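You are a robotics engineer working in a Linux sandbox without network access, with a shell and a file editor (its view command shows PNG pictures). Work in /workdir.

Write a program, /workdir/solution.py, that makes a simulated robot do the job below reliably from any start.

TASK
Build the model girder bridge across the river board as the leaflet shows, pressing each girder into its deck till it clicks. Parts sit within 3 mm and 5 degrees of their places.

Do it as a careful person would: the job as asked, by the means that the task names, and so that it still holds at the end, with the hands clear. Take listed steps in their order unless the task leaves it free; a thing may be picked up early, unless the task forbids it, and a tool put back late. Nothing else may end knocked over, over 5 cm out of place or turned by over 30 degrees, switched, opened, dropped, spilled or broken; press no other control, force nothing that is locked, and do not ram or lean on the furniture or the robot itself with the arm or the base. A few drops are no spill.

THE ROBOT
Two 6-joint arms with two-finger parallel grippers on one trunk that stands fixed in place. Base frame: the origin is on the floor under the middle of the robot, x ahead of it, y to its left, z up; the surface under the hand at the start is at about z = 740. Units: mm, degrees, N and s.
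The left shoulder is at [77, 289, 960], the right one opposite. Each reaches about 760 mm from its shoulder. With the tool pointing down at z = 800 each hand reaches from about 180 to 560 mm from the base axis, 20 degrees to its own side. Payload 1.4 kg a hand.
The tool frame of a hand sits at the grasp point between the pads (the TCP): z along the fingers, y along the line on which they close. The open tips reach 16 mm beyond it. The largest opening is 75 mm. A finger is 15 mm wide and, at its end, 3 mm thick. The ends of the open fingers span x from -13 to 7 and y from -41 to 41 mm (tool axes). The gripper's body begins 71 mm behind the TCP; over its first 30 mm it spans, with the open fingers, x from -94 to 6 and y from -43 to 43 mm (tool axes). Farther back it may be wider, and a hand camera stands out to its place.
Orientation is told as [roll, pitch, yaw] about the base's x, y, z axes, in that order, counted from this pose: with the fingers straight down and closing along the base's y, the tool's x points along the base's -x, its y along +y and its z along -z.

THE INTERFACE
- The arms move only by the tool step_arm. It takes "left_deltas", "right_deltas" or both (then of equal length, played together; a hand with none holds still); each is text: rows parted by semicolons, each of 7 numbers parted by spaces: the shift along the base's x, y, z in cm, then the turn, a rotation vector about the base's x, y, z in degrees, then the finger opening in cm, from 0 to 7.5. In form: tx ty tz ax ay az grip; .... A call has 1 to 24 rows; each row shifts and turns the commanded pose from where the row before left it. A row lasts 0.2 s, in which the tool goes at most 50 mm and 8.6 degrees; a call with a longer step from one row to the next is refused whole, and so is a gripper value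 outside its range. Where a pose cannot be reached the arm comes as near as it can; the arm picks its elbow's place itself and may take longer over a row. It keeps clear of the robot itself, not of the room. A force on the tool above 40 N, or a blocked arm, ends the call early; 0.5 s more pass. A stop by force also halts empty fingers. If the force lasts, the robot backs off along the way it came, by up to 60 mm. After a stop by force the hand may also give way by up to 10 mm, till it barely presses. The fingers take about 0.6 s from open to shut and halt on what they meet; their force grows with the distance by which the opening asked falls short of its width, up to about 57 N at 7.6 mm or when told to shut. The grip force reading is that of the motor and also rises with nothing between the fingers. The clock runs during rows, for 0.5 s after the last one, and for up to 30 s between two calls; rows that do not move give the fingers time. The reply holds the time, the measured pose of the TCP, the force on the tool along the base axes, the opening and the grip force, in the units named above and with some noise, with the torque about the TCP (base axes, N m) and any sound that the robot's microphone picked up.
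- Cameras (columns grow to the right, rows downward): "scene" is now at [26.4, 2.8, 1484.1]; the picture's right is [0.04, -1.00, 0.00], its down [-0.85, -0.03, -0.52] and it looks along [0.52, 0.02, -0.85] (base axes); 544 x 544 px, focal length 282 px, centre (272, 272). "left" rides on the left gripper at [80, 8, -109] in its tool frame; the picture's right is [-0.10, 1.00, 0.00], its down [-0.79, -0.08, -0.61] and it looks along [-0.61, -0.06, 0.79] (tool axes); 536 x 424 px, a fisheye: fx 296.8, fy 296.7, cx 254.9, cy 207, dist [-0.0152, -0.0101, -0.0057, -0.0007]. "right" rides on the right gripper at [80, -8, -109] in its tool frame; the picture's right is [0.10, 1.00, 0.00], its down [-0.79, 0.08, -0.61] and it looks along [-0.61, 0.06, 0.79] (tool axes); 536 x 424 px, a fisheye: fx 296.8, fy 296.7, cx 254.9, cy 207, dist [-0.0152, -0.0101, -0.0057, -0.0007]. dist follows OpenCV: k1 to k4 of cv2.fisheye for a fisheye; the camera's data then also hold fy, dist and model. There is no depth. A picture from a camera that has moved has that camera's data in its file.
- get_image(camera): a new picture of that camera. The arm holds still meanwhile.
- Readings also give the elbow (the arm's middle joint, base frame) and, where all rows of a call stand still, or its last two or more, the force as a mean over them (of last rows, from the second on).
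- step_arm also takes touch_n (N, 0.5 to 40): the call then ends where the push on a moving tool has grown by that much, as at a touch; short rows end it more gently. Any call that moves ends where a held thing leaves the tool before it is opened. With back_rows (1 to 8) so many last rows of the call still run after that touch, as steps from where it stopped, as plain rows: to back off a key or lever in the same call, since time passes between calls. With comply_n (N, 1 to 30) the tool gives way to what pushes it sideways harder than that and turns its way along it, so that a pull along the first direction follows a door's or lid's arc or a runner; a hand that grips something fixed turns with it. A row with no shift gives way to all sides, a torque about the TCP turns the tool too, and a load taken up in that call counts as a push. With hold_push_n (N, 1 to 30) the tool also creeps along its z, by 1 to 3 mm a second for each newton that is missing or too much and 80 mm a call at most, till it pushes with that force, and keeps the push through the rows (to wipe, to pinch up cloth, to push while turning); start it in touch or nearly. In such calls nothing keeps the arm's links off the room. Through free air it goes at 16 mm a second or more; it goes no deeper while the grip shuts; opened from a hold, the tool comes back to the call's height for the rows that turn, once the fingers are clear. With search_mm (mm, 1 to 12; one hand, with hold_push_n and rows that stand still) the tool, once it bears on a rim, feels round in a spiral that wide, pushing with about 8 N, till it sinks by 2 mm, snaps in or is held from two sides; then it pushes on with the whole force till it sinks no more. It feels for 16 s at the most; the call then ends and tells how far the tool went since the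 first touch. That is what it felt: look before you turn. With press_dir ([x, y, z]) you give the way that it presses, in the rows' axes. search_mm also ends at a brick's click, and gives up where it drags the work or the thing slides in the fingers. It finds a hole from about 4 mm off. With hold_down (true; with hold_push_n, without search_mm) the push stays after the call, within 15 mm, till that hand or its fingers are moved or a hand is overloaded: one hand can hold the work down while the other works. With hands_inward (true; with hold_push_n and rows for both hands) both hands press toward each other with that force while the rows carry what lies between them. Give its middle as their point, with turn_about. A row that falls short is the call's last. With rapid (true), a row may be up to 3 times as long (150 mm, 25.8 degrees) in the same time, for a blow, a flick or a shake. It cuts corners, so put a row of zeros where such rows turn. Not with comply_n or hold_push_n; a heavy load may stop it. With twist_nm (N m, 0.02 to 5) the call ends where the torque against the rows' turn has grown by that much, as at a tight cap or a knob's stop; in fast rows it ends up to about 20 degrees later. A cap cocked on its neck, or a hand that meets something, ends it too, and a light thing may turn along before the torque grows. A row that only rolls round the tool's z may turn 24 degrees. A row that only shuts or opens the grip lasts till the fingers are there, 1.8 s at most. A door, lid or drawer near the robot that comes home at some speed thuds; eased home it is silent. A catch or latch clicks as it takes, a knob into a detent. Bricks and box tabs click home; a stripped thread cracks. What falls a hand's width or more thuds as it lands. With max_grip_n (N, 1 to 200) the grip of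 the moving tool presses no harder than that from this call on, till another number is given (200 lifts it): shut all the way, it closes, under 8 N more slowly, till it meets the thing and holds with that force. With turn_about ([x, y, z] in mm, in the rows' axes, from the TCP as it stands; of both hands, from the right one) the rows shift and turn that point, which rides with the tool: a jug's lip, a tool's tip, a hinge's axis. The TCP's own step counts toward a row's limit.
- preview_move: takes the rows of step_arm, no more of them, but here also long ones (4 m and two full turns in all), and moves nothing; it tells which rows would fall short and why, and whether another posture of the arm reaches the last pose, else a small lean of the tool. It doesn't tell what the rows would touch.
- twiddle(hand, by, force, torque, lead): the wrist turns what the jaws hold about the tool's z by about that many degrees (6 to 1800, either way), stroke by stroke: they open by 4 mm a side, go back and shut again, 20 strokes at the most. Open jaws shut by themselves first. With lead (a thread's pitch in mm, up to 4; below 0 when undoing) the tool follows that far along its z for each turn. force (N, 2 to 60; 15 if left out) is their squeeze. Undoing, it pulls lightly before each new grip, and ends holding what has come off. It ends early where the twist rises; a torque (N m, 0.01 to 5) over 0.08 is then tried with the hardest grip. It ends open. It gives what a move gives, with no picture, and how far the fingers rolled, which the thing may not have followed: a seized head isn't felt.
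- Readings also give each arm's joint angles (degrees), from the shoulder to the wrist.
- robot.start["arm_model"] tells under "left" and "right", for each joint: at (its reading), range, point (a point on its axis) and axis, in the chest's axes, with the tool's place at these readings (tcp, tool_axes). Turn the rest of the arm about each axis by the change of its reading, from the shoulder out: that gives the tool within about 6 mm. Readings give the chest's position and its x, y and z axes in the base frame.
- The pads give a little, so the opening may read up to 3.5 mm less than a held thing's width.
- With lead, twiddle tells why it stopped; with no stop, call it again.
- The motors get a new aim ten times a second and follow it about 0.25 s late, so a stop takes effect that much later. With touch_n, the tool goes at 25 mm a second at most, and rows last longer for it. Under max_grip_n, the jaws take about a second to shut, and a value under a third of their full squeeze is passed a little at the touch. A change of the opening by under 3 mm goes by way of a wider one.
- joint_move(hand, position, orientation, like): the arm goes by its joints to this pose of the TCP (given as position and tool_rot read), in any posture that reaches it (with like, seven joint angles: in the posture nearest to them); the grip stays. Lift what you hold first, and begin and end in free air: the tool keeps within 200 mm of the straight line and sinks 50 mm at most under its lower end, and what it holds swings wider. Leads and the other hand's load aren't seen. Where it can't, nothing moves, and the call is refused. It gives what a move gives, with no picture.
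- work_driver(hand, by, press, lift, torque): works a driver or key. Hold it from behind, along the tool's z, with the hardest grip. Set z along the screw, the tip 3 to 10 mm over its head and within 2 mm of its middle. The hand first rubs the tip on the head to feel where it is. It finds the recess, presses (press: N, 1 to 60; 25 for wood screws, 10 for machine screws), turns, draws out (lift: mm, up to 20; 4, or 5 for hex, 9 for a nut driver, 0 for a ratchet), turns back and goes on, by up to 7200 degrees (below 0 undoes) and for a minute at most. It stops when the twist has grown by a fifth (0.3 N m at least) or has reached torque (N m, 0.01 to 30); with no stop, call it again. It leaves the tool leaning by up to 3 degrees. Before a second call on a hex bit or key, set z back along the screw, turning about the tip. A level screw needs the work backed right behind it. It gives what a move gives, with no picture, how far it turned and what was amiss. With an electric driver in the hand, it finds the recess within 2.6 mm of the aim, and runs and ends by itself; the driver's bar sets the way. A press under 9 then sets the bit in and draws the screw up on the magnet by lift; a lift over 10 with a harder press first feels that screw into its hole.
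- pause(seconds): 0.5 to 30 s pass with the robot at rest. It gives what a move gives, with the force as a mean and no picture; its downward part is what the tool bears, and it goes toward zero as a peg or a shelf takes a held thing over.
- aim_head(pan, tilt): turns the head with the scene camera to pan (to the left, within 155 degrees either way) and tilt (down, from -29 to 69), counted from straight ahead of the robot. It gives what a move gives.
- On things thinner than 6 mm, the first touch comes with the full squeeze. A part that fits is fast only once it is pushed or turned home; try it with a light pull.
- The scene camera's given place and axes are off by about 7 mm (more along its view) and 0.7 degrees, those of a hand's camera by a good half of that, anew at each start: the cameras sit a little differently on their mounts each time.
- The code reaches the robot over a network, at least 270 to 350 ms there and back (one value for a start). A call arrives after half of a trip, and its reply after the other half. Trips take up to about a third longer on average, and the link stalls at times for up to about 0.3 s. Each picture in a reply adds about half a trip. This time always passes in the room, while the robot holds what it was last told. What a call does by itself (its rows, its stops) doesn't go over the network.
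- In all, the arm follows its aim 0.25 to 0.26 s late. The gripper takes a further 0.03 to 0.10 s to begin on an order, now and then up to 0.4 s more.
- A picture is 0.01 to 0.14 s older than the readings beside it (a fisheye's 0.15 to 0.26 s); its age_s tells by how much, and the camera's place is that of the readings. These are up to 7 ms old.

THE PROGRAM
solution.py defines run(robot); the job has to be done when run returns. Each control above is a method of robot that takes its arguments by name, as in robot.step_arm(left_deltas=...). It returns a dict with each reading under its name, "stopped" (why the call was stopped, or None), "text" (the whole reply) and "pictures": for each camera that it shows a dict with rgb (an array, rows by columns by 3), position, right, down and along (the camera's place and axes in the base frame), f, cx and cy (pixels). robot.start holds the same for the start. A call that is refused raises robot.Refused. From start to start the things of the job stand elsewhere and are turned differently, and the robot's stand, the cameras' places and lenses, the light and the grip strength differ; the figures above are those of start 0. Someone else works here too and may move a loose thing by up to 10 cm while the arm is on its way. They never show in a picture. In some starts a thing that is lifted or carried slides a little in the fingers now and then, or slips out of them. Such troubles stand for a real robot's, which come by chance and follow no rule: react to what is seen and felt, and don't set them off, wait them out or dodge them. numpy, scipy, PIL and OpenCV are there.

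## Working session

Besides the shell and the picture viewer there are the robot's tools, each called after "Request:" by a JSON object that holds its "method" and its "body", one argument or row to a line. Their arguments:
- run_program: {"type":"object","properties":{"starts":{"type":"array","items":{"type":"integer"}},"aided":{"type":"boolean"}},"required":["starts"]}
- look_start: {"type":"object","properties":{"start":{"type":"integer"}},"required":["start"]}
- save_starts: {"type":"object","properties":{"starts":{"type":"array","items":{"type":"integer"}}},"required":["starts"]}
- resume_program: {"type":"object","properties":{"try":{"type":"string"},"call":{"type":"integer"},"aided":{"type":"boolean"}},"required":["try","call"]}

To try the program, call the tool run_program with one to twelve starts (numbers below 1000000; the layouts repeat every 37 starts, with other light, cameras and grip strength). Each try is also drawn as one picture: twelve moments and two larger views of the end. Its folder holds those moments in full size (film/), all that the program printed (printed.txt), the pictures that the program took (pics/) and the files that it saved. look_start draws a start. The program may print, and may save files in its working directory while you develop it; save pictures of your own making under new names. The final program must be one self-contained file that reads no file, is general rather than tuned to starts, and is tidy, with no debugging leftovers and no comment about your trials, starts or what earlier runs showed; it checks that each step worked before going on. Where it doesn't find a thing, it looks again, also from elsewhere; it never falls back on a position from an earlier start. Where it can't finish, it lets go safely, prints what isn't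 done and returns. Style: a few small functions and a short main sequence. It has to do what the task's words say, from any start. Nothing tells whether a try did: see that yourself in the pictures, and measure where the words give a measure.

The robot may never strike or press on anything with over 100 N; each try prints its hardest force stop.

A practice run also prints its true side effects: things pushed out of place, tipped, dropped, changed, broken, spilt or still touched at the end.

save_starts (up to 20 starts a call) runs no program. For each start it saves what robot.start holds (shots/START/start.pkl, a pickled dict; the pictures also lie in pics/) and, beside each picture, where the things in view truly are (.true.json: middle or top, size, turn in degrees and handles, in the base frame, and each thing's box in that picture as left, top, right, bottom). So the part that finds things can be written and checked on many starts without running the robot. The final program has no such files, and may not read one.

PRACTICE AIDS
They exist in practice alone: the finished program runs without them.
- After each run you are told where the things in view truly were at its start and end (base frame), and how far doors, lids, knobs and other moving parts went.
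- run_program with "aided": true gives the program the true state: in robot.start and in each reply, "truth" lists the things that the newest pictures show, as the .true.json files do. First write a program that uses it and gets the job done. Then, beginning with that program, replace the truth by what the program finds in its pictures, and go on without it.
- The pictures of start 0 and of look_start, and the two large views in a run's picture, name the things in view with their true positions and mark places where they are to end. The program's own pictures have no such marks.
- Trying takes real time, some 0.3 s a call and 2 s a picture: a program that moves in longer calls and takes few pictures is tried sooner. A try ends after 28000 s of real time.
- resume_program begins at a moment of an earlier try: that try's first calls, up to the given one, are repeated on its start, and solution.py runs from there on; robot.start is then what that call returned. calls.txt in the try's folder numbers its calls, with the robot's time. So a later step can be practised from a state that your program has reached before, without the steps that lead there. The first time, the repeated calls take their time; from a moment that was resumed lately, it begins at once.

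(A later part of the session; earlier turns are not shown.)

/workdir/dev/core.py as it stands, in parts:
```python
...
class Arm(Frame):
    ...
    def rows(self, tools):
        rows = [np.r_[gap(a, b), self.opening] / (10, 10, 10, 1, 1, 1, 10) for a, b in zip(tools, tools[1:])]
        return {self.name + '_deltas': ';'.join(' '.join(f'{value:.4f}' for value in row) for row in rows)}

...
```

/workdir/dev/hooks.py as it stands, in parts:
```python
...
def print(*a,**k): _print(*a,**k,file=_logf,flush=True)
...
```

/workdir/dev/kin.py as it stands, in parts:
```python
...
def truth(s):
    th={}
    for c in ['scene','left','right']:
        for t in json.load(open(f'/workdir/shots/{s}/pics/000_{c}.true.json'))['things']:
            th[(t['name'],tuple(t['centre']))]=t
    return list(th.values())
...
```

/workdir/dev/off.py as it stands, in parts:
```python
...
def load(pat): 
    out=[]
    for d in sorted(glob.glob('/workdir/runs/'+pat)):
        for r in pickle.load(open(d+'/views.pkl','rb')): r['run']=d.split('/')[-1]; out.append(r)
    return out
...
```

```bash
cd /workdir; sed -n 282,372p runs/024_start5/log.txt | cut -c1-200
```

```text
== install deck [0 -92 76] call 353 t 619.2 cpu 102
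  take deck right 96 2.5 [0 -15 12.5] [0 0.9 0.5] [0 0.5 -0.9]
  swing left 356 at [270 440 975] miss [2.7 -0.6 -3.5 -0.9 -0.3 -0.3] q [36 6 9 75 0 -3]
  swing right 358 at [420 -181.4 816.3] miss [-0.3 3.1 1.1 0.6 -0.1 0] q [0 34 21 33 30 90]
  #359 deck ok 0.64/144 0.64/143 0.50/50 0.55/67 0.49/45 0.49/47 0.65/141 0.65/141 0.65/141 d[0.1 4.5 0.9 0.6 -0.4 0.4] err[-7.3 -10.6 0.1 -0.7]
  move right 361 calls 2 miss [0 -0.6 0.7 -0.4 0 0.4] F [0.1 1.3 2.5] q3 23
  #362 deck ok 0.58/131 0.59/132 0.59/132 d[0.7 -1.3 0.6 -0.2 -0.1 -0.1] err[-7.4 -10.7 0.2 -0.7]
  move right 364 calls 2 miss [-0.4 -0.1 -0.2 -0.1 -0.1 0.1] F [1.8 -0.3 0.7] q3 23
  #365 deck ok 0.52/90 0.52/92 0.52/92 d[-0.3 0.9 0.8 0.1 0 0.1] err[-7.4 -10.7 0.2 -0.8]
  move right 367 calls 2 miss [0.8 0.3 -0.6 0 0 0] F [0.9 -0.2 -2.7] q3 23
  #370 deck ok 0.51/104 0.51/104 0.51/104 d[-0.2 0 0.3 -0.2 -0.3 0] err[-7.2 -9.4 -0.3 -0.6]
  swing right 372 at [552.3 -140.8 867.3] miss [0.5 0 -1.5 0.3 0.4 0] q [6 53 -27 57 31 99]
  swing left 375 at [458.1 -86 931.3] miss [-0.6 -1.8 -0.9 0 -0.1 0.7] q [-45 31 -3 13 13 -16]
  #376 river board ok 0.57/119 0.08/-233 0.12/-184 0.06/-267 0.26/-113 0.11/-171 0.57/120 0.57/120 0.57/120 d[1.2 -0.7 0.5 -0.1 -0.2 0.2] err[-4.1 -11.4 0.8 -1]
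  #376 deck ok 0.32/9 0.32/7 0.25/-23 d[-2.1 -0.7 -0.7 0.4 0.1 0.1] err[-4.5 -11.1 -0.5 0.1]
  #378 river board ok 0.56/196 0.56/196 0.56/196 d[0.2 -0.1 0.1 0 0 0] err[-3.9 -11.2 0.8 -0.9]
  #379 river board ok 0.67/57 0.68/58 0.68/58 d[0.3 0.4 -2.2 0 -0.2 0.5] err[-3.7 -11 0.8 -0.7]
  #378 deck ok 0.36/26 0.37/28 0.37/28 d[-0.5 0.3 -1.5 -0.1 0 0] err[-5.2 -11.6 1 -0.1]
  #379 deck ok 0.43/59 0.44/62 0.44/62 d[0 -0.1 0.4 0.1 0.1 0] err[-5.3 -11.5 1.2 0]
   miss 379 [-1.9 -0.4 20 -0.2 -0.2 -0.5] [0.7 -0.1 -0.5]
  move right 380 calls 1 miss [-1.4 0.2 0.5 0.3 -0.2 0.3] F [-8.9 -0.3 -0.5] q3 -29
  move right 381 calls 1 miss [-0.1 0.3 0.2 0.2 -0.5 0.1] F [0.6 0 0.7] q3 -29
  move right 382 calls 1 miss [0.9 0.1 2.8 0 0 0] F [6.6 0.2 -1.6] q3 -27
  #384 river board ok 0.55/161 0.55/161 0.56/163 d[0.2 -0.1 0.3 0 0 0] err[-3.5 -10.9 0.8 -0.6]
  #384 deck ok 0.40/40 0.40/41 0.40/42 d[0.2 0.1 -0.3 -0.1 0.1 0] err[-4.2 -10.8 0.8 -0.5]
   miss 384 [0.2 0.3 1.5 0 -0.2 0.1] [-1 -0.2 0.2]
   settle 0 True [-0.1 -0.2]
  #389 river board ok 0.53/276 0.53/276 0.53/275 d[0.1 -0.1 0.1 0 0 -0.1] err[-3.6 -11 0.8 -0.7]
  #389 deck ok 0.49/100 0.49/100 0.49/100 d[0.2 -0.1 -0.1 0 0 -0.1] err[-4 -10.9 0.6 -0.8]
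   miss 389 [-0.5 0.2 0.3 -0.2 -0.5 -0.2] [2 -0.8 -2]
== install deck [0 92 76] call 389 t 682.0 cpu 111
  take deck left 163 4.5 [0 15 12.5] [0 -0.8 0.6] [0 -0.6 -0.8]
  swing right 391 at [270 -440 975] miss [-0.5 -1.7 -2.2 -0.3 -0.2 -0.2] q [-33 5 9 74 0 1]
  swing left 394 at [425.1 128.8 811.6] miss [-0.8 1.9 2.1 -0.5 0.3 0] q [-3 40 20 28 -41 -96]
  #395 deck ok 0.75/229 0.75/227 0.61/121 0.62/105 0.61/116 0.63/112 0.20/-154 0.74/217 0.75/225 d[5.6 -6.7 2.1 -0.6 -0.5 -7.7] err[-3.1 -6.8 0.3 -0.4]
  move left 396 calls 1 miss [-0.6 0 -0.5 -0.1 0.1 -0.4] F [-2.9 -0.6 2] q3 10
  #397 deck ok 0.73/238 0.74/239 0.74/239 d[-0.6 -2.5 0.7 -0.1 -0.1 -0.2] err[-3.7 -7.8 0.4 -0.5]
Trying again: the left hand bears on something.
   TRUTH [([558.0, -111.0, 823.0], -92.0, 0), ([431.0, 81.0, 760.0], -98.0, 0)]
  swing right 406 at [270 -440 975] miss [1.7 -1 -2.4 -0.1 -0.3 -0.3] q [-33 5 9 74 0 0]
  swing left 409 at [384.3 90.4 870.5] miss [0.8 1.8 -3.7 0.1 -0.7 0.4] q [-31 20 15 35 -3 -2]
  #410 river board ok 0.70/336 0.70/338 0.70/337 d[-0.1 0 -0.8 0.1 0 -0.2] err[-3.4 -10.9 0.7 -0.7]
  #410 deck ok 0.76/240 0.76/239 0.57/111 0.57/111 0.60/128 0.58/111 0.76/239 0.76/239 0.76/239 d[0.3 -0.8 0.6 0.3 0.1 -0.1] err[-3.4 -8.6 1 -0.6]
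   TRUTH [([558.0, -111.0, 823.0], -92.0, 0), ([431.0, 81.0, 760.0], -98.0, 0)]
== install deck [0 92 76] call 410 t 723.7 cpu 116
  take deck left 163 12.3 [0 15 12.5] [-0.1 -0.8 0.6] [-0.1 -0.6 -0.8]
  swing left 413 at [435.3 122.2 812] miss [-1 -0.5 -0.1 -0.7 0.5 0.8] q [-3 46 7 41 -40 -86]
  #414 deck ok 0.75/225 0.75/225 0.66/118 0.64/99 0.60/108 0.65/106 0.75/246 0.75/248 0.75/247 d[1.2 0.2 1.4 -0.4 -0.2 0.2] err[-3.4 -8.5 0.9 -0.6]
  move left 416 calls 2 miss [0 0.4 1.1 0.2 0 -0.3] F [1.7 0.6 0.1] q3 10
  #417 deck ok 0.73/258 0.73/257 0.73/240 d[-0.2 -1.7 0.6 -0.2 -0.2 -0.2] err[-3.5 -8.6 0.9 -0.6]
Trying again: the left hand bears on something.
   TRUTH [([558.0, -111.0, 823.0], -92.0, 0), ([431.0, 81.0, 760.0], -98.0, 0)]
  swing left 425 at [384.6 89.7 871] miss [1.6 -0.1 -2.5 0.2 -0.7 0.3] q [-30 20 16 35 -3 -2]
  #426 river board ok 0.70/337 0.70/338 0.70/338 d[-0.6 -0.3 -0.9 0 0.1 -0.2] err[-3.4 -10.7 0.7 -0.7]
  #426 deck ok 0.59/119 0.75/235 0.58/117 0.76/235 0.52/74 0.59/113 0.76/236 0.76/235 0.76/235 d[0 0.1 0 0.2 0.1 0] err[-3.4 -8.5 0.9 -0.6]
   TRUTH [([558.0, -111.0, 823.0], -92.0, 0), ([431.0, 81.0, 760.0], -98.0, 0)]
== install deck [0 92 76] call 426 t 755.8 cpu 121
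  take deck left 163 18.3 [0 15 12.5] [-0.1 -0.8 0.6] [-0.1 -0.6 -0.8]
  swing left 429 at [435.2 122.3 812] miss [-0.5 -0.5 0.4 -0.5 0.4 0.8] q [-3 46 7 41 -41 -86]
  #430 deck ok 0.75/247 0.75/247 0.75/247 0.61/114 0.59/99 0.67/135 0.75/247 0.75/247 0.75/247 d[1 0.5 1.2 -0.3 -0.1 0.1] err[-3.5 -8.5 0.9 -0.6]
  move left 431 calls 1 miss [-0.1 -1.1 -1.3 -0.2 0.3 0] F [0.2 1 1.5] q3 9
  #432 deck ok 0.74/265 0.74/265 0.74/265 d[-0.2 -1.6 -0.2 -0.1 -0.2 -0.2] err[-3.4 -8.6 0.8 -0.6]
Trying again: the left hand bears on something.
   TRUTH [([558.0, -111.0, 823.0], -92.0, 0), ([431.0, 81.0, 760.0], -98.0, 0)]
  swing left 439 at [384.6 89.7 870.9] miss [1.5 0.7 -3.9 0.3 -1.1 -0.1] q [-30 20 15 35 -3 -2]
  #440 river board ok 0.70/333 0.70/334 0.70/334 d[-0.7 -0.9 -0.2 0 0.1 -0.2] err[-3.4 -10.7 0.7 -0.7]
  #440 deck ok 0.76/238 0.76/239 0.58/115 0.57/104 0.58/110 0.58/99 0.76/239 0.76/240 0.76/239 d[0.2 0 -0.2 0 0 0] err[-3.3 -8.6 0.6 -0.7]
   TRUTH [([558.0, -111.0, 823.0], -92.0, 0), ([431.0, 81.0, 760.0], -98.0, 0)]
== install deck [0 92 76] call 440 t 785.8 cpu 125
  take deck right 23 23.1 [0 -55 12.5] [-0.1 -0.9 -0.5] [0.1 0.5 -0.9]
  swing left 442 at [270 440 975] miss [0.3 1.8 -0.3 -0.2 0.3 0.6] q [36 6 9 74 -1 -2]
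  swing right 445 at [414.8 -12.6 814.4] miss [-0.9 0.8 0.1 -0.3 0 0.8] q [36 36 7 21 23 -41]
  #446 deck ok 0.71/122 0.71/122 0.70/122 0.60/68 0.71/122 0.60/68 0.71/122 0.71/122 0.70/122 d[-2.3 0.8 0.2 0 0.2 -0.1] err[-3.4 -8.5 0.6 -0.8]
  move right 448 calls 2 miss [0.5 0.7 1.6 0.1 0 0] F [3.7 1.9 -1.3] q3 5
  #449 deck ok 0.66/135 0.67/135 0.67/136 d[0.6 0 1.7 0.1 -0.1 -0.1] err[-3.5 -8.5 0.7 -0.8]
  move right 451 calls 2 miss [0.4 -1.4 -0.8 -0.2 0 -0.1] F [-0.1 0.2 2.1] q3 4
  #452 deck ok 0.64/127 0.64/127 0.64/128 d[-0.9 0.1 -0.4 0 0.1 0.1] err[-3.5 -8.5 0.7 -0.8]
  move right 453 calls 1 miss [0.3 -0.6 -0.2 -0.1 0.1 0.1] F [0.6 0.4 1.2] q3 4
  #456 deck ok 0.65/133 0.65/132 0.65/133 d[0.5 -0.1 0.3 0.1 -0.1 -0.5] err[-2.9 -8.7 1 -0.3]
  swing right 458 at [408.7 -60.2 897.7] miss [-0.1 2 -0.7 0.8 0.2 0.6] q [31 25 2 44 26 -57]
  swing left 460 at [327.4 28.8 979.3] miss [0.5 -2.9 0.4 -0.4 0.1 0] q [-47 -2 23 32 12 -20]
  #461 deck ok 0.57/148 0.56/147 0.57/147 d[0.9 0.8 -1 -0.1 0 0.3] err[-3.7 -9.4 -1.4 -0.6]
  take deck left 144 6.2 [0 15 12.5] [0 0.5 -0.9] [0 -0.9 -0.5]
  swing left 463 at [409.9 64.3 917.8] miss [-1.9 -0.3 -0.9 0 -0.3 0.1] q [-15 20 19 26 -60 58]
  #464 deck ok 0.50/37 0.49/36 0.49/36 d[-0.9 -0.5 2.4 -0.1 0.2 0.3] err[-4.2 -9.3 -0.7 -0.3]
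  move left 465 calls 1 miss [0.5 0.9 -0.9 0.3 -0.1 0.3] F [-1.7 1.2 1] q3 21
  #466 deck ok 0.33/3 0.34/3 0.33/3 d[-0.3 0.5 0.1 0.1 0.1 0] err[-4.2 -9.1 -0.5 -0.3]
  move left 467 calls 1 miss [-0.5 1 0.2 0.2 0.1 0] F [-1.7 0.8 1.1] q3 22
  #468 deck NO 0.24/-4 0.21/-6 0.28/-1 d[0 0 0 0 0 0] err
Trying again: the deck is not where it was.
   TRUTH [([558.0, -111.0, 823.0], -92.0, 0), ([413.0, 7.0, 888.0], -90.0, 1)]
```

```bash
cd /workdir; sed -n 265,326p runs/024_start24/log.txt | cut -c1-200; sed -n 321,348p runs/024_start1/log.txt | cut -c1-200
```

```text
== install deck [0 -92 76] call 318 t 521.1 cpu 95
  take deck right 23 20.7 [0 -55 12.5] [0 -0.9 -0.5] [0 0.5 -0.9]
  swing left 320 at [270 440 975] miss [-0.7 0 -3 -0.1 -0.1 -0.2] q [33 5 10 77 1 1]
  swing right 323 at [440.6 56.1 814.1] miss [-0.7 -1.1 -2 0 0.1 0.2] q [39 50 -17 38 24 -45]
  #324 deck ok 0.68/124 0.68/124 0.58/70 0.68/124 0.58/67 0.45/10 0.68/124 0.68/124 0.68/124 d[-2.5 1 1.5 0.1 0.4 0] err[10.1 4.1 0.6 -0.6]
  move right 325 calls 1 miss [0.1 0.8 0.4 0.2 0 -0.3] F [-3.9 -4.1 0.4] q3 -19
  #326 deck ok 0.66/143 0.67/144 0.67/144 d[-0.7 0.9 0.5 0 0 0] err[10.1 4.2 0.6 -0.7]
Trying again: the right hand bears on something.
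   TRUTH [([430.0, -77.0, 760.0], -90.0, 0), ([433.0, 138.0, 760.0], -91.0, 0)]
  swing right 338 at [270 -440 975] miss [-0.3 -0.8 -2 -0.7 0.4 -0.6] q [-35 6 8 77 1 -1]
  swing left 340 at [397 151.9 870.2] miss [0.7 2.3 0.1 0.1 -0.2 0.2] q [-25 17 20 34 0 0]
  #341 river board ok 0.65/278 0.65/277 0.65/277 d[-1.9 -0.3 -1.8 0.1 0.2 0.1] err[10.8 2.6 0.6 -0.8]
  #341 deck ok 0.75/235 0.75/237 0.56/102 0.56/101 0.56/99 0.49/52 0.75/236 0.75/236 0.75/237 d[0 -0.1 -0.2 0 0 0.2] err[10.1 4.1 0.4 -0.5]
   TRUTH [([430.0, -77.0, 760.0], -90.0, 0), ([433.0, 138.0, 760.0], -91.0, 0)]
== install deck [0 92 76] call 341 t 568.4 cpu 100
  take deck left 213 20.4 [0 55 12.5] [0 0.9 -0.5] [0 -0.5 -0.9]
  swing left 343 at [439.5 11.1 814.1] miss [-0.1 -3.1 0.7 -0.4 -0.5 -0.4] q [-33 43 -5 36 -25 55]
  #344 deck ok 0.61/72 0.45/13 0.49/27 0.61/72 0.47/20 0.45/12 0.70/117 0.70/116 0.70/117 d[-1.7 0.7 1 -0.2 0.4 -0.3] err[9.4 2.5 0 -0.3]
  move left 345 calls 1 miss [0.2 0.9 -0.4 0 0.2 0.4] F [-2.8 2.3 2.1] q3 -6
  #346 deck ok 0.68/139 0.68/139 0.68/140 d[-0.2 -0.3 0.1 -0.1 0 0] err[9.4 2.5 0.1 -0.3]
Trying again: the left hand bears on something.
   TRUTH [([430.0, -77.0, 760.0], -90.0, 0), ([433.0, 138.0, 760.0], -91.0, 0)]
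  swing left 354 at [270 440 975] miss [0.7 0.5 -0.7 0.4 0.3 0.4] q [34 4 11 76 0 2]
  swing right 356 at [396.9 -90.9 869.5] miss [0.1 1.1 -2.3 0 0 0.5] q [31 22 13 36 1 1]
  #357 river board ok 0.64/294 0.64/294 0.64/294 d[-1.2 0.7 -1.4 -0.1 0.1 0] err[10.8 2.6 0.6 -0.9]
  #357 deck ok 0.70/202 0.70/201 0.53/69 0.55/86 0.52/74 0.49/54 0.70/201 0.70/200 0.70/201 d[-0.2 0.2 -0.2 0.2 0 0] err[9.2 2.6 -0.2 -0.2]
   TRUTH [([430.0, -77.0, 760.0], -90.0, 0), ([433.0, 138.0, 760.0], -91.0, 0)]
== install deck [0 -92 76] call 357 t 600.8 cpu 105
  take deck right 145 24.4 [0 15 12.5] [0 -0.6 -0.8] [0 0.8 -0.6]
  swing right 359 at [439 -105.2 800.5] miss [0.1 0.1 2.7 0.3 0 0.1] q [14 36 18 21 49 -69]
  #360 deck ok 0.64/89 0.63/88 0.63/88 0.27/-72 0.51/35 0.64/91 0.64/88 0.64/89 0.64/89 d[-0.4 -0.4 -0.5 0 0.3 0] err[9.3 2.5 -0.2 -0.2]
  move right 361 calls 1 miss [0.9 -0.8 -1.1 -0.3 0.2 -0.2] F [-1.8 -1.3 1.9] q3 18
  #362 deck ok 0.62/105 0.62/104 0.61/102 d[-1.2 1.3 0.1 0 0 0.1] err[9.2 2.6 -0.1 -0.2]
  move right 366 calls 4 miss [-2.7 -3.5 -2.5 -1.1 1 -0.4] F [2.2 0.4 9.2] q3 18
  #367 deck ok 0.52/55 0.52/57 0.52/56 d[-1.8 -2.2 -2 -0.5 0.7 -0.2] err[9.3 2.6 -0.1 -0.2]
  move right 371 calls 4 miss [-2.5 -2.4 -3 -0.9 0.8 -0.4] F [-0.3 0 15.9] q3 17
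  #374 deck NO 0.24/-19 0.23/-22 0.27/-8 d[0 0 0 0 0 0] err
Trying again: the deck is not where it was.
   TRUTH [([402.0, -101.0, 769.0], -93.0, 8), ([429.0, 132.0, 760.0], -92.0, 0)]
   TRUTH [([402.0, -103.0, 793.0], -93.0, 9), ([429.0, 132.0, 760.0], -92.0, 0)]
== install deck [0 -92 76] call 376 t 632.9 cpu 108
  swing right 378 at [545.9 -55.1 855] miss [0.7 3.2 0.7 1 -0.6 1] q [17 55 -32 51 46 -62]
  swing left 381 at [454.1 -31.2 928.3] miss [0.6 -1.7 -0.8 0.1 0.1 -0.1] q [-45 25 7 12 18 -14]
  #382 river board ok 0.59/131 0.59/132 0.59/131 0.08/-274 0.15/-225 0.22/-144 0.58/130 0.59/130 0.59/131 d[0.3 -0.6 -0.7 0 0 0.1] err[10.9 2.6 0.6 -0.8]
  #382 deck ok 0.33/9 0.33/10 0.21/-37 d[-5.6 -2.2 -3.1 0.3 -0.6 0] err[11.4 5.8 -0.8 0.2]
  #384 river board ok 0.59/225 0.59/225 0.59/226 d[0.2 -0.3 0.1 0 0 -0.1] err[11 2.7 0.6 -0.8]
  #385 river board NO 0.26/-2 0.28/-1 0.32/1 d[0 0 0 0 0 0] err
  #384 deck ok 0.36/23 0.40/36 0.20/-39 d[-2.6 -4.4 1 -0.1 0.5 -0.6] err[8.1 3 0.5 0.5]
  #385 deck ok 0.52/60 0.52/60 0.52/61 d[-4 -1 -1.7 -0.4 1.3 -0.9] err[8 2.9 0.4 0]
   miss 385 [-1.6 -4.6 20.3 -0.5 -0.1 -1.2] [-6.3 -1.3 -1.3]
  move right 386 calls 1 miss [-1.4 0.3 -0.8 -0.1 -0.3 -0.1] F [-6.9 -1.8 0] q3 -39
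  move right 387 calls 1 miss [1.9 -0.9 2.7 -0.2 -0.3 -0.4] F [7.9 2.1 -0.8] q3 -37
  move right 388 calls 1 miss [-0.2 -0.8 -0.4 -0.3 0.3 -0.3] F [9.1 1.6 -1.9] q3 -37
  #390 river board ok 0.59/193 0.60/194 0.60/194 d[0.2 0.2 0 0 0 0.1] err[11 2.7 0.6 -0.8]
  #390 deck ok 0.42/46 0.42/47 0.42/45 d[-0.3 -0.6 0 -0.4 0 0] err[8.5 2.6 0.5 -0.9]
   miss 390 [-1.1 0.1 1.3 0 -0.2 0] [5.2 1 3]
   settle 0 True [0.7 0]
  #395 river board ok 0.58/330 0.58/330 0.58/330 d[0.2 0.3 0.1 0 0 0.1] err[11 2.8 0.6 -0.8]
  #395 deck ok 0.54/127 0.54/127 0.54/127 d[0 0 0 0 0 0.1] err[8.6 2.9 1.3 0.5]
   miss 395 [-2.2 0.3 1.1 0.1 0.1 0.2] [0.6 0.2 -1.5]
== install deck [0 92 76] call 395 t 664.8 cpu 115
  take deck left 32 25.3 [0 -55 12.5] [0 1 0.2] [0 0.2 -1]
== install deck [0 92 76] call 384 t 627.0 cpu 114
  take deck left 163 4.4 [0 15 12.5] [0 -0.8 0.6] [0 -0.6 -0.8]
  swing right 387 at [270 -440 975] miss [-0.3 -2.1 -2.3 -0.7 -0.1 0] q [-34 3 12 73 -1 -3]
  swing left 390 at [434.1 185.8 812.2] miss [-0.8 0.2 2.1 -1 0.1 0.3] q [4 40 19 35 -38 -88]
  #391 deck ok 0.71/197 0.71/197 0.56/80 0.58/78 0.57/95 0.56/86 0.71/197 0.71/198 0.71/198 d[1.7 -0.4 1.9 -0.3 -0.4 -0.1] err[10.9 -1.6 1.2 0]
  move left 392 calls 1 miss [-0.5 -0.4 -1 0.1 0.1 -0.3] F [0.4 1.4 2.4] q3 20
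  #393 deck ok 0.71/224 0.71/224 0.71/225 d[-0.5 -1.8 0.2 -0.2 0 -0.4] err[10.9 -1.7 1.1 -0.1]
  move left 394 calls 1 miss [0.3 -1.2 -1.1 0 0 0.1] F [-3.2 4.3 8.8] q3 20
  #395 deck ok 0.66/175 0.66/175 0.67/175 d[0 -0.7 -0.6 0 0 -0.2] err[11 -1.7 1 -0.2]
Trying again: the left hand bears on something.
   TRUTH [([557.0, -62.0, 823.0], -86.0, 0), ([425.0, 137.0, 760.0], -88.0, 0)]
  swing right 405 at [270 -440 975] miss [1.2 -0.8 0.1 -0.2 -0.2 0] q [-34 2 13 73 -2 -3]
  swing left 408 at [390.6 146.3 871.3] miss [1.5 2.1 -2 0.2 -0.7 0.2] q [-25 16 22 35 0 -2]
  #409 river board ok 0.70/312 0.70/312 0.70/312 d[-1.1 -0.8 -1 0.1 0.1 -0.1] err[11.4 -3.4 0.4 -0.6]
  #409 deck ok 0.77/248 0.77/248 0.62/138 0.59/116 0.59/122 0.57/106 0.77/247 0.77/249 0.77/248 d[0.4 -0.2 -0.2 0.1 -0.1 0.2] err[11.3 -1.9 0.9 0]
   TRUTH [([557.0, -62.0, 823.0], -86.0, 0), ([425.0, 137.0, 760.0], -88.0, 0)]
== install deck [0 92 76] call 409 t 674.6 cpu 119
  take deck left 159 5.2 [0 15 12.5] [0 -0.9 0.3] [0 -0.3 -0.9]
  swing left 412 at [435.2 167.7 821.2] miss [-1 -0.5 0.2 -0.7 0.1 1] q [-5 33 16 41 -19 -97]
  #413 deck ok 0.72/183 0.72/183 0.58/85 0.60/87 0.59/77 0.57/59 0.72/183 0.72/183 0.72/183 d[0.7 -0.4 0.8 -0.2 -0.1 -0.1] err[11.3 -1.9 0.9 -0.1]
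  move left 414 calls 1 miss [-1 -0.8 0 -0.5 0.1 0] F [0.7 -0.1 1.2] q3 18
  #415 deck ok 0.70/212 0.70/211 0.70/210 d[-0.6 -1.5 0.2 -0.1 0 -0.4] err[11.3 -2 0.9 -0.1]
  move left 416 calls 1 miss [0.2 1.2 0.9 0.5 -0.2 -0.2] F [-3.8 -0.2 1.1] q3 19
  #417 deck ok 0.67/158 0.67/157 0.67/158 d[0.2 -0.3 0.2 -0.1 0 0] err[11.4 -2 0.9 -0.1]
  move left 418 calls 1 miss [-0.8 0.2 0.1 0.4 0 -0.3] F [2.8 0 -1.5] q3 19
  #421 deck ok 0.65/164 0.66/164 0.65/163 d[-0.6 0.3 0.4 0.4 0.3 0.1] err[12.6 -1.2 0.7 -1]
  swing left 423 at [556.7 132.9 867.4] miss [1.9 -1.2 -2.2 -0.2 0.3 0.3] q [-8 54 -33 67 -20 -102]
  swing right 426 at [461.6 83.8 932.2] miss [0.1 1.9 -1.2 0.5 -0.3 0] q [51 31 -4 13 -21 13]
```

```bash
cd /workdir; cat dev/m.py; python dev/m.py 024.5 395 397 410 417; python - <<'E'
import sys; sys.path.insert(0,'dev')
from kin import *
for t in truth(5):
    if t['name'] in('deck board','bridge deck','top bracing','girder board','masonry board'): print(t)
E
```

```text
import sys,cv2,numpy as np,glob
a=sys.argv[1].split('.'); run=glob.glob('/workdir/runs/%03d_start%s'%(int(a[0]),a[1] if len(a)>1 else '*'))[0]; ns=[int(a) for a in sys.argv[2:]]
cols=1 if len(ns)==1 else 2 if len(ns)<=4 else 3
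w={1:1072,2:800,3:600}[cols]; h=w*424//536
ims=[cv2.resize(cv2.imread('%s/o%03d.jpg'%(run,n)),(w,h),interpolation=cv2.INTER_AREA) for n in ns]
while len(ims)%cols: ims.append(ims[0]*0)
cv2.imwrite('/workdir/v/a.png',np.vstack([np.hstack(ims[i:i+cols]) for i in range(0,len(ims),cols)]))
{'name': 'top bracing', 'centre': [342.0, -95.0, 757.0], 'size': [100.0, 58.0, 8.0], 'yaw': -90.0, 'tilt': 0, 'foot_top_z': [753.0, 761.0], 'box': [443, 165, 495, 202]}
{'name': 'top bracing', 'centre': [342.0, 55.0, 757.0], 'size': [100.0, 58.0, 8.0], 'yaw': -90.0, 'tilt': 0, 'foot_top_z': [753.0, 761.0], 'box': [494, 175, 531, 206]}
{'name': 'bridge deck', 'centre': [428.0, -128.0, 760.0], 'size': [183.0, 58.0, 15.0], 'yaw': -90.0, 'tilt': 0, 'foot_top_z': [753.0, 768.0], 'box': [393, 207, 479, 243]}
{'name': 'bridge deck', 'centre': [428.0, 88.0, 760.0], 'size': [183.0, 58.0, 15.0], 'yaw': -90.0, 'tilt': 0, 'foot_top_z': [753.0, 768.0], 'box': [474, 211, 530, 242]}
{'name': 'deck board', 'centre': [385.0, -20.0, 746.0], 'size': [420.0, 160.0, 13.0], 'yaw': -90.0, 'tilt': 0, 'foot_top_z': [740.0, 753.0], 'box': [384, 149, 543, 240]}
{'name': 'masonry board', 'centre': [495.0, 320.0, 743.0], 'size': [160.0, 235.0, 6.0], 'yaw': -90.0, 'tilt': 0, 'foot_top_z': [740.0, 746.0], 'box': [499, 206, 559, 276]}
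{'name': 'girder board', 'centre': [528.0, -374.0, 750.0], 'size': [190.0, 200.0, 21.0], 'yaw': -91.0, 'tilt': 0, 'foot_top_z': [740.0, 761.0], 'box': [242, 210, 323, 297]}
```

View /workdir/v/a.png

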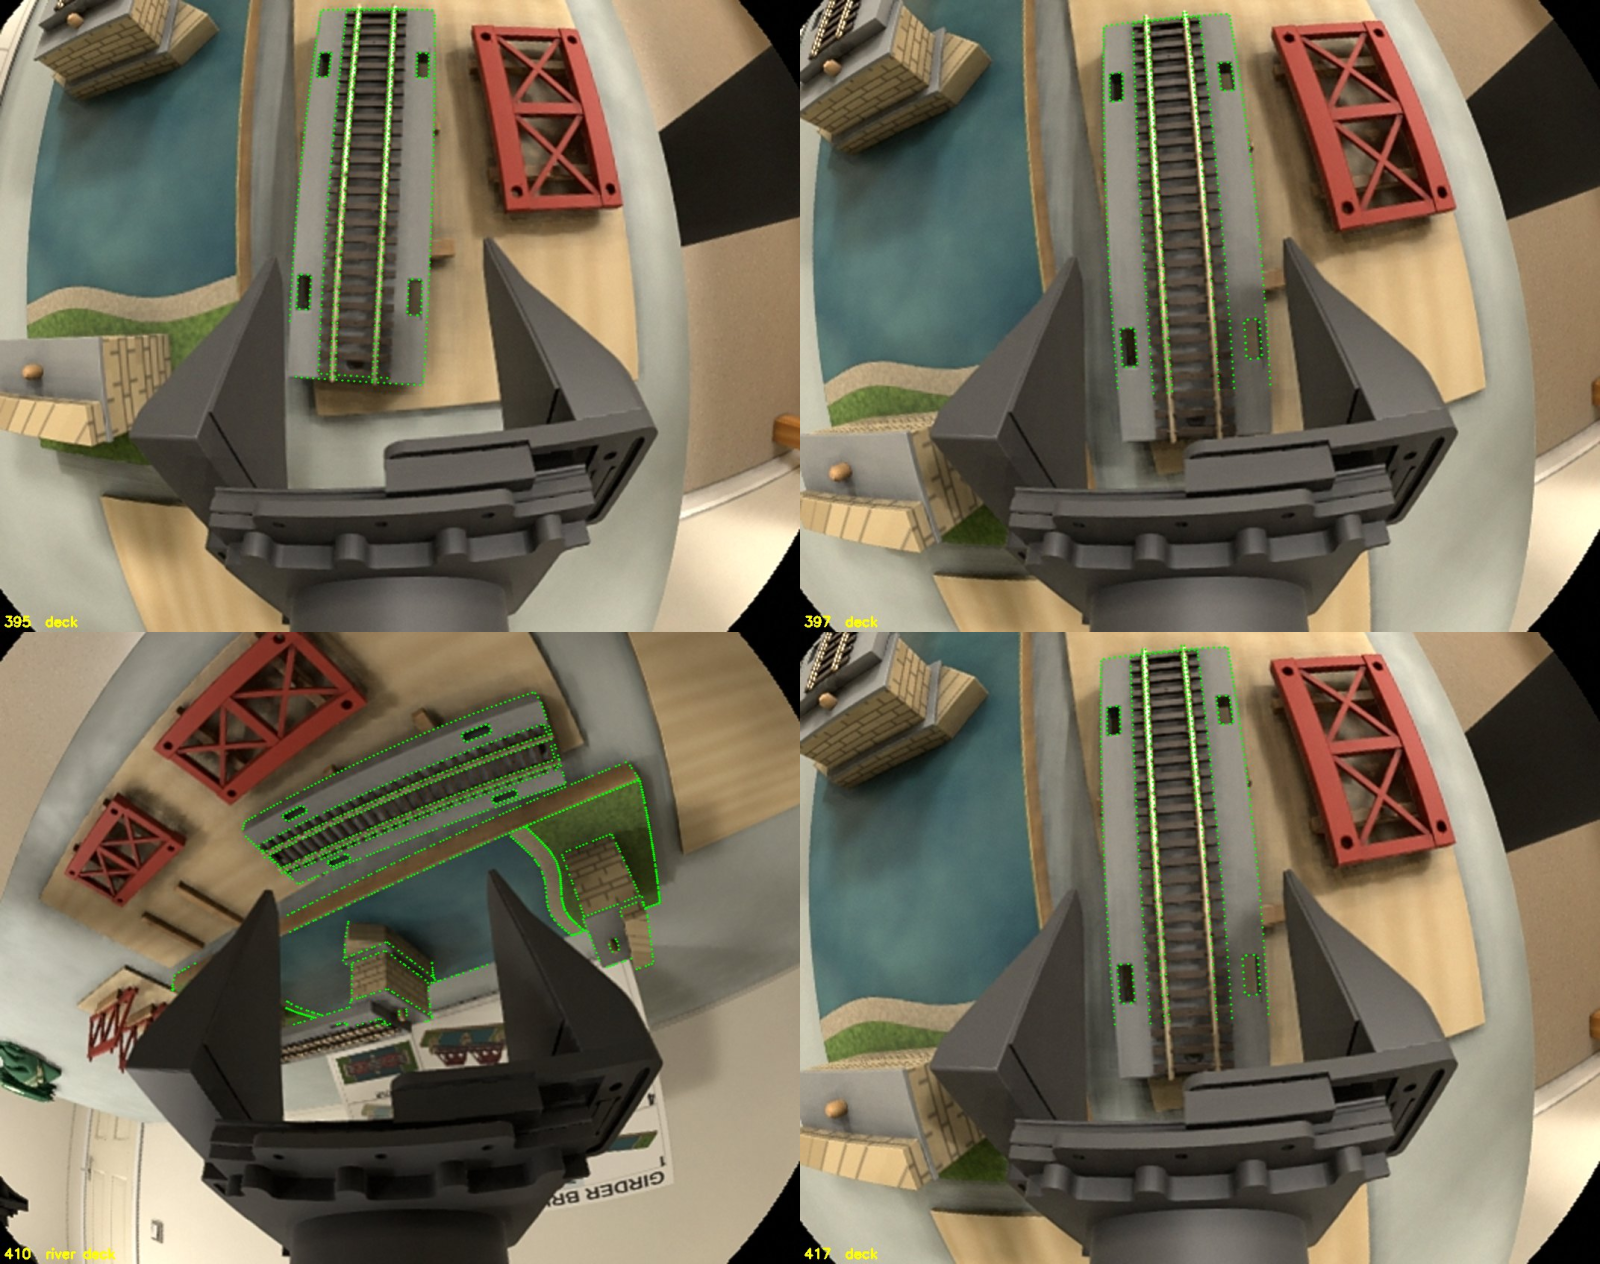

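```bash
cd /workdir; cat > dev/st.py <<'E'
import sys,pickle,glob,numpy as np
np.set_printoptions(precision=2,suppress=True,linewidth=200)
a=sys.argv[1].split('.'); run=glob.glob('/workdir/runs/%03d_start%s'%(int(a[0]),a[1]))[0]
for n,k,r in pickle.load(open(run+'/steps.pkl','rb')):
    if int(sys.argv[2])<=n<=int(sys.argv[3]):
        s='left' if 'left_deltas' in k else 'right'; rows=np.array([x.split() for x in k[s+'_deltas'].split(';')],float)
        print(n,s[0],len(rows),'cmd',(rows.sum(0)[:6]*(10,10,10,1,1,1)).round(1),'g%.0f'%(rows[-1,6]*10),'|',r[s+'_position'],r[s+'_tool_rot'],'w',r[s+'_grip_width'],'F',r[s+'_ft_force'],'T',r[s+'_ft_torque'])
E
python dev/st.py 024.5 396 402; python dev/st.py 024.5 415 420;  python dev/st.py 024.24 325 331; python dev/st.py 024.24 345 349; python dev/st.py 024.24 361 373; python dev/st.py 024.1 392 399
```

```text
396 l 4 cmd [  9.1 -22.5 -18.   -1.2  -0.3  -7.5] g72 | [438.2, 118.1, 793.0] [1.6, 41.7, 85.5] w 71.8 F [-2.9, -0.6, 2.0] T [0.05, 0.01, 0.03]
398 l 3 cmd [ -3.4 -16.6 -16.5  -0.3   0.1  -0.6] g72 | [436.5, 106.7, 782.2] [2.1, 41.8, 85.5] w 71.6 F [-7.2, 8.7, 18.2] T [1.81, -0.92, 0.97]
399 r 2 cmd [-0.2  0.   0.  -0.1  0.1 -0. ] g74 | [281.4, -442.9, 981.5] [0.3, -3.0, -33.6] w 73.6 F [1.5, -0.7, 0.9] T [0.04, 0.05, 0.01]
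400 r 5 cmd [0. 0. 0. 0. 0. 0.] g75 | [281.4, -442.9, 981.5] [0.3, -3.0, -33.6] w 73.6 F [1.4, 0.1, 0.3] T [0.04, -0.01, -0.04]
401 r 6 cmd [11.1 -6.5 53.4 -1.7 -2.7 -0. ] g75 | [294.2, -451.3, 1035.4] [0.1, -6.4, -33.3] w 73.6 F [4.5, -3.1, 2.9] T [0.04, -0.03, 0.04]
402 l 2 cmd [1.8 5.2 5.6 0.3 0.3 0.2] g72 | [437.2, 108.3, 783.3] [2.0, 41.7, 85.2] w 71.8 F [-1.7, 1.1, 3.8] T [0.35, -0.04, 0.06]
415 l 4 cmd [ -3.  -17.7 -20.3  -1.1   0.4   0.9] g72 | [437.9, 119.5, 793.7] [2.1, 41.7, 85.4] w 72.0 F [-0.1, 0.4, 1.0] T [0.04, 0.01, -0.04]
416 l 2 cmd [-0.2 -2.1 -0.4 -0.  -0.   0.1] g72 | [437.6, 117.1, 792.2] [2.1, 41.9, 85.8] w 72.0 F [1.7, 0.6, 0.1] T [0.06, 0.04, -0.01]
418 l 3 cmd [ -2.5 -15.3 -15.1  -0.1  -0.1  -0.6] g72 | [436.3, 103.7, 782.4] [2.1, 41.5, 85.5] w 71.1 F [-4.2, 5.9, 12.5] T [1.57, -0.86, 0.75]
419 l 2 cmd [-1.3 -1.8 -5.4 -0.4 -0.1 -0.3] g72 | [436.0, 103.4, 781.0] [2.4, 41.6, 85.7] w 71.2 F [-6.0, 9.6, 25.4] T [2.84, -1.33, 1.3]
420 l 2 cmd [2.2 3.4 9.4 0.8 0.4 0.6] g72 | [436.6, 104.0, 783.2] [2.5, 41.3, 85.8] w 71.9 F [0.7, 3.9, 3.5] T [0.59, -0.25, 0.3]
325 r 4 cmd [ -2.6  13.8 -24.8   0.1   0.4   0.1] g72 | [431.2, 66.9, 789.3] [1.9, -30.4, 88.4] w 71.7 F [-3.9, -4.1, 0.4] T [-0.03, 0.04, 0.02]
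327 r 3 cmd [ -0.4  12.7 -18.2   0.2  -0.   -0.3] g72 | [431.7, 79.8, 775.8] [1.8, -30.6, 88.2] w 71.5 F [-4.6, -5.5, 7.7] T [-0.03, -0.2, -0.07]
328 r 2 cmd [-0.8 -0.4 -4.9 -0.1  0.1 -0.1] g72 | [431.6, 79.7, 774.9] [1.6, -30.6, 88.2] w 71.2 F [0.3, -2.7, 13.7] T [-0.06, -0.57, -0.17]
329 r 2 cmd [-0.7 -0.4 -4.  -0.1  0.2  0. ] g72 | [431.4, 79.7, 773.7] [1.6, -30.7, 88.1] w 71.0 F [-2.2, -4.8, 19.5] T [-0.07, -0.68, -0.18]
330 r 2 cmd [ 2.2  1.  11.5  0.3 -0.5 -0.1] g72 | [432.4, 80.6, 775.9] [1.2, -31.0, 88.2] w 71.3 F [-5.7, -5.7, 4.8] T [0.07, -0.15, 0.01]
331 r 5 cmd [0. 0. 0. 0. 0. 0.] g75 | [432.5, 80.8, 776.8] [1.0, -31.2, 88.3] w 74.3 F [3.4, 1.3, 1.7] T [0.0, -0.04, -0.01]
345 l 4 cmd [ -1.  -16.3 -22.9  -0.6  -0.2  -0.7] g72 | [432.7, -8.7, 789.5] [-0.2, -30.1, -92.8] w 72.0 F [-2.8, 2.3, 2.1] T [0.05, 0.03, -0.05]
347 l 3 cmd [  0.  -10.4 -19.5  -0.    0.2   0.4] g72 | [432.6, -18.7, 774.8] [-0.3, -30.1, -92.5] w 71.9 F [-5.0, 5.6, 7.1] T [0.01, -0.23, 0.05]
348 l 2 cmd [ 0.2 -0.4 -4.8 -0.   0.1  0.2] g72 | [433.1, -19.3, 773.5] [-0.4, -30.1, -92.1] w 71.5 F [-6.5, 6.6, 15.1] T [0.04, -0.52, 0.14]
349 l 2 cmd [ 0.2  0.2  8.3  0.  -0.2  0. ] g72 | [433.5, -19.7, 775.3] [-0.3, -30.2, -92.1] w 72.1 F [-4.3, 3.9, 4.8] T [-0.01, -0.14, 0.08]
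361 r 4 cmd [ -0.3  21.1 -16.2   0.2   0.3   0.1] g72 | [430.9, -84.9, 783.2] [2.4, -51.2, 88.7] w 74.3 F [-1.8, -1.3, 1.9] T [0.06, 0.06, 0.05]
363 r 3 cmd [ -0.5  17.2 -15.4  -0.4   0.2  -0.1] g72 | [436.1, -64.9, 772.4] [0.5, -51.9, 90.8] w 74.3 F [-0.3, -1.1, 4.5] T [-0.02, -0.11, -0.01]
364 r 2 cmd [-5.5 -3.  -4.4 -1.1  1.4 -0.7] g72 | [435.9, -63.8, 771.2] [-0.3, -52.6, 91.4] w 74.4 F [-1.0, -0.6, 5.6] T [0.01, -0.25, 0.0]
365 r 2 cmd [-5.5 -4.3 -2.8 -1.8  1.8 -0.6] g72 | [432.9, -63.8, 771.1] [1.2, -51.9, 90.2] w 74.4 F [-0.6, 0.0, 5.5] T [0.12, -0.31, 0.03]
366 r 2 cmd [-2.4 -4.2 -2.8 -1.1  0.9 -0.6] g72 | [433.4, -64.4, 770.4] [1.1, -51.9, 90.0] w 74.3 F [2.2, 0.4, 9.2] T [0.09, -0.46, 0.03]
368 r 2 cmd [-4.3 -5.5 -4.6 -1.6  1.7 -0.6] g72 | [432.7, -66.5, 770.3] [2.3, -51.5, 88.7] w 74.4 F [2.0, 0.3, 10.8] T [0.07, -0.46, -0.03]
369 r 2 cmd [-3.6 -3.4 -4.3 -1.2  0.9 -0.2] g72 | [432.1, -65.7, 769.7] [2.6, -51.3, 88.7] w 74.3 F [-1.4, 0.0, 14.6] T [0.15, -0.58, 0.0]
370 r 2 cmd [-3.  -4.2 -3.6 -1.   0.7 -0.4] g72 | [432.7, -67.2, 768.8] [1.7, -51.4, 89.2] w 71.4 F [0.6, 0.9, 15.5] T [0.14, -0.67, 0.01]
371 r 2 cmd [-3.5 -2.7 -2.4 -1.1  1.2 -0.2] g72 | [432.0, -67.3, 769.0] [2.3, -51.2, 88.9] w 71.6 F [-0.3, 0.0, 15.9] T [0.24, -0.74, -0.01]
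372 r 5 cmd [0. 0. 0. 0. 0. 0.] g0 | [423.0, -75.7, 758.7] [6.3, -47.9, 84.7] w 57.7 F [2.4, 0.6, 10.1] T [0.13, -0.43, 0.04]
373 r 4 cmd [ 0.  -0.1 28.3  0.  -0.  -0. ] g0 | [404.3, -92.3, 769.8] [12.9, -41.6, 78.3] w 57.7 F [0.1, 0.1, -2.5] T [0.11, -0.07, 0.08]
392 l 4 cmd [  1.4 -17.8 -18.2  -1.2  -0.3   0.3] g72 | [426.3, 170.3, 788.7] [2.7, 39.7, 94.6] w 74.5 F [0.4, 1.4, 2.4] T [0.05, -0.02, -0.03]
394 l 3 cmd [ -0.3 -16.  -18.   -0.1   0.1  -0.6] g72 | [425.6, 155.7, 771.7] [2.9, 39.7, 94.1] w 74.0 F [-3.2, 4.3, 8.8] T [0.93, -0.51, 0.57]
396 l 2 cmd [ 0.3 -1.8 -1.8 -0.1 -0.  -0.1] g72 | [425.7, 155.2, 771.5] [2.9, 39.7, 94.2] w 73.8 F [-3.3, 6.9, 12.6] T [1.44, -0.77, 0.87]
397 l 2 cmd [ 0.2 -1.3 -1.6 -0.1 -0.  -0.2] g72 | [426.0, 154.8, 771.4] [3.6, 39.7, 94.7] w 73.9 F [-9.4, 7.6, 18.9] T [1.96, -1.0, 1.24]
398 r 2 cmd [-0.3  0.2 -0.2  0.   0.   0. ] g74 | [263.0, -442.8, 978.0] [-1.4, -2.0, -31.3] w 73.6 F [2.5, -0.4, 0.9] T [0.06, 0.0, 0.02]
399 r 5 cmd [0. 0. 0. 0. 0. 0.] g75 | [262.9, -442.8, 978.0] [-1.4, -2.0, -31.3] w 73.6 F [1.2, -0.6, -0.5] T [0.0, 0.04, -0.03]
```

```bash
cd /workdir; python dev/m.py 024.24 326 346 362 367
```

```text
(no output)
```

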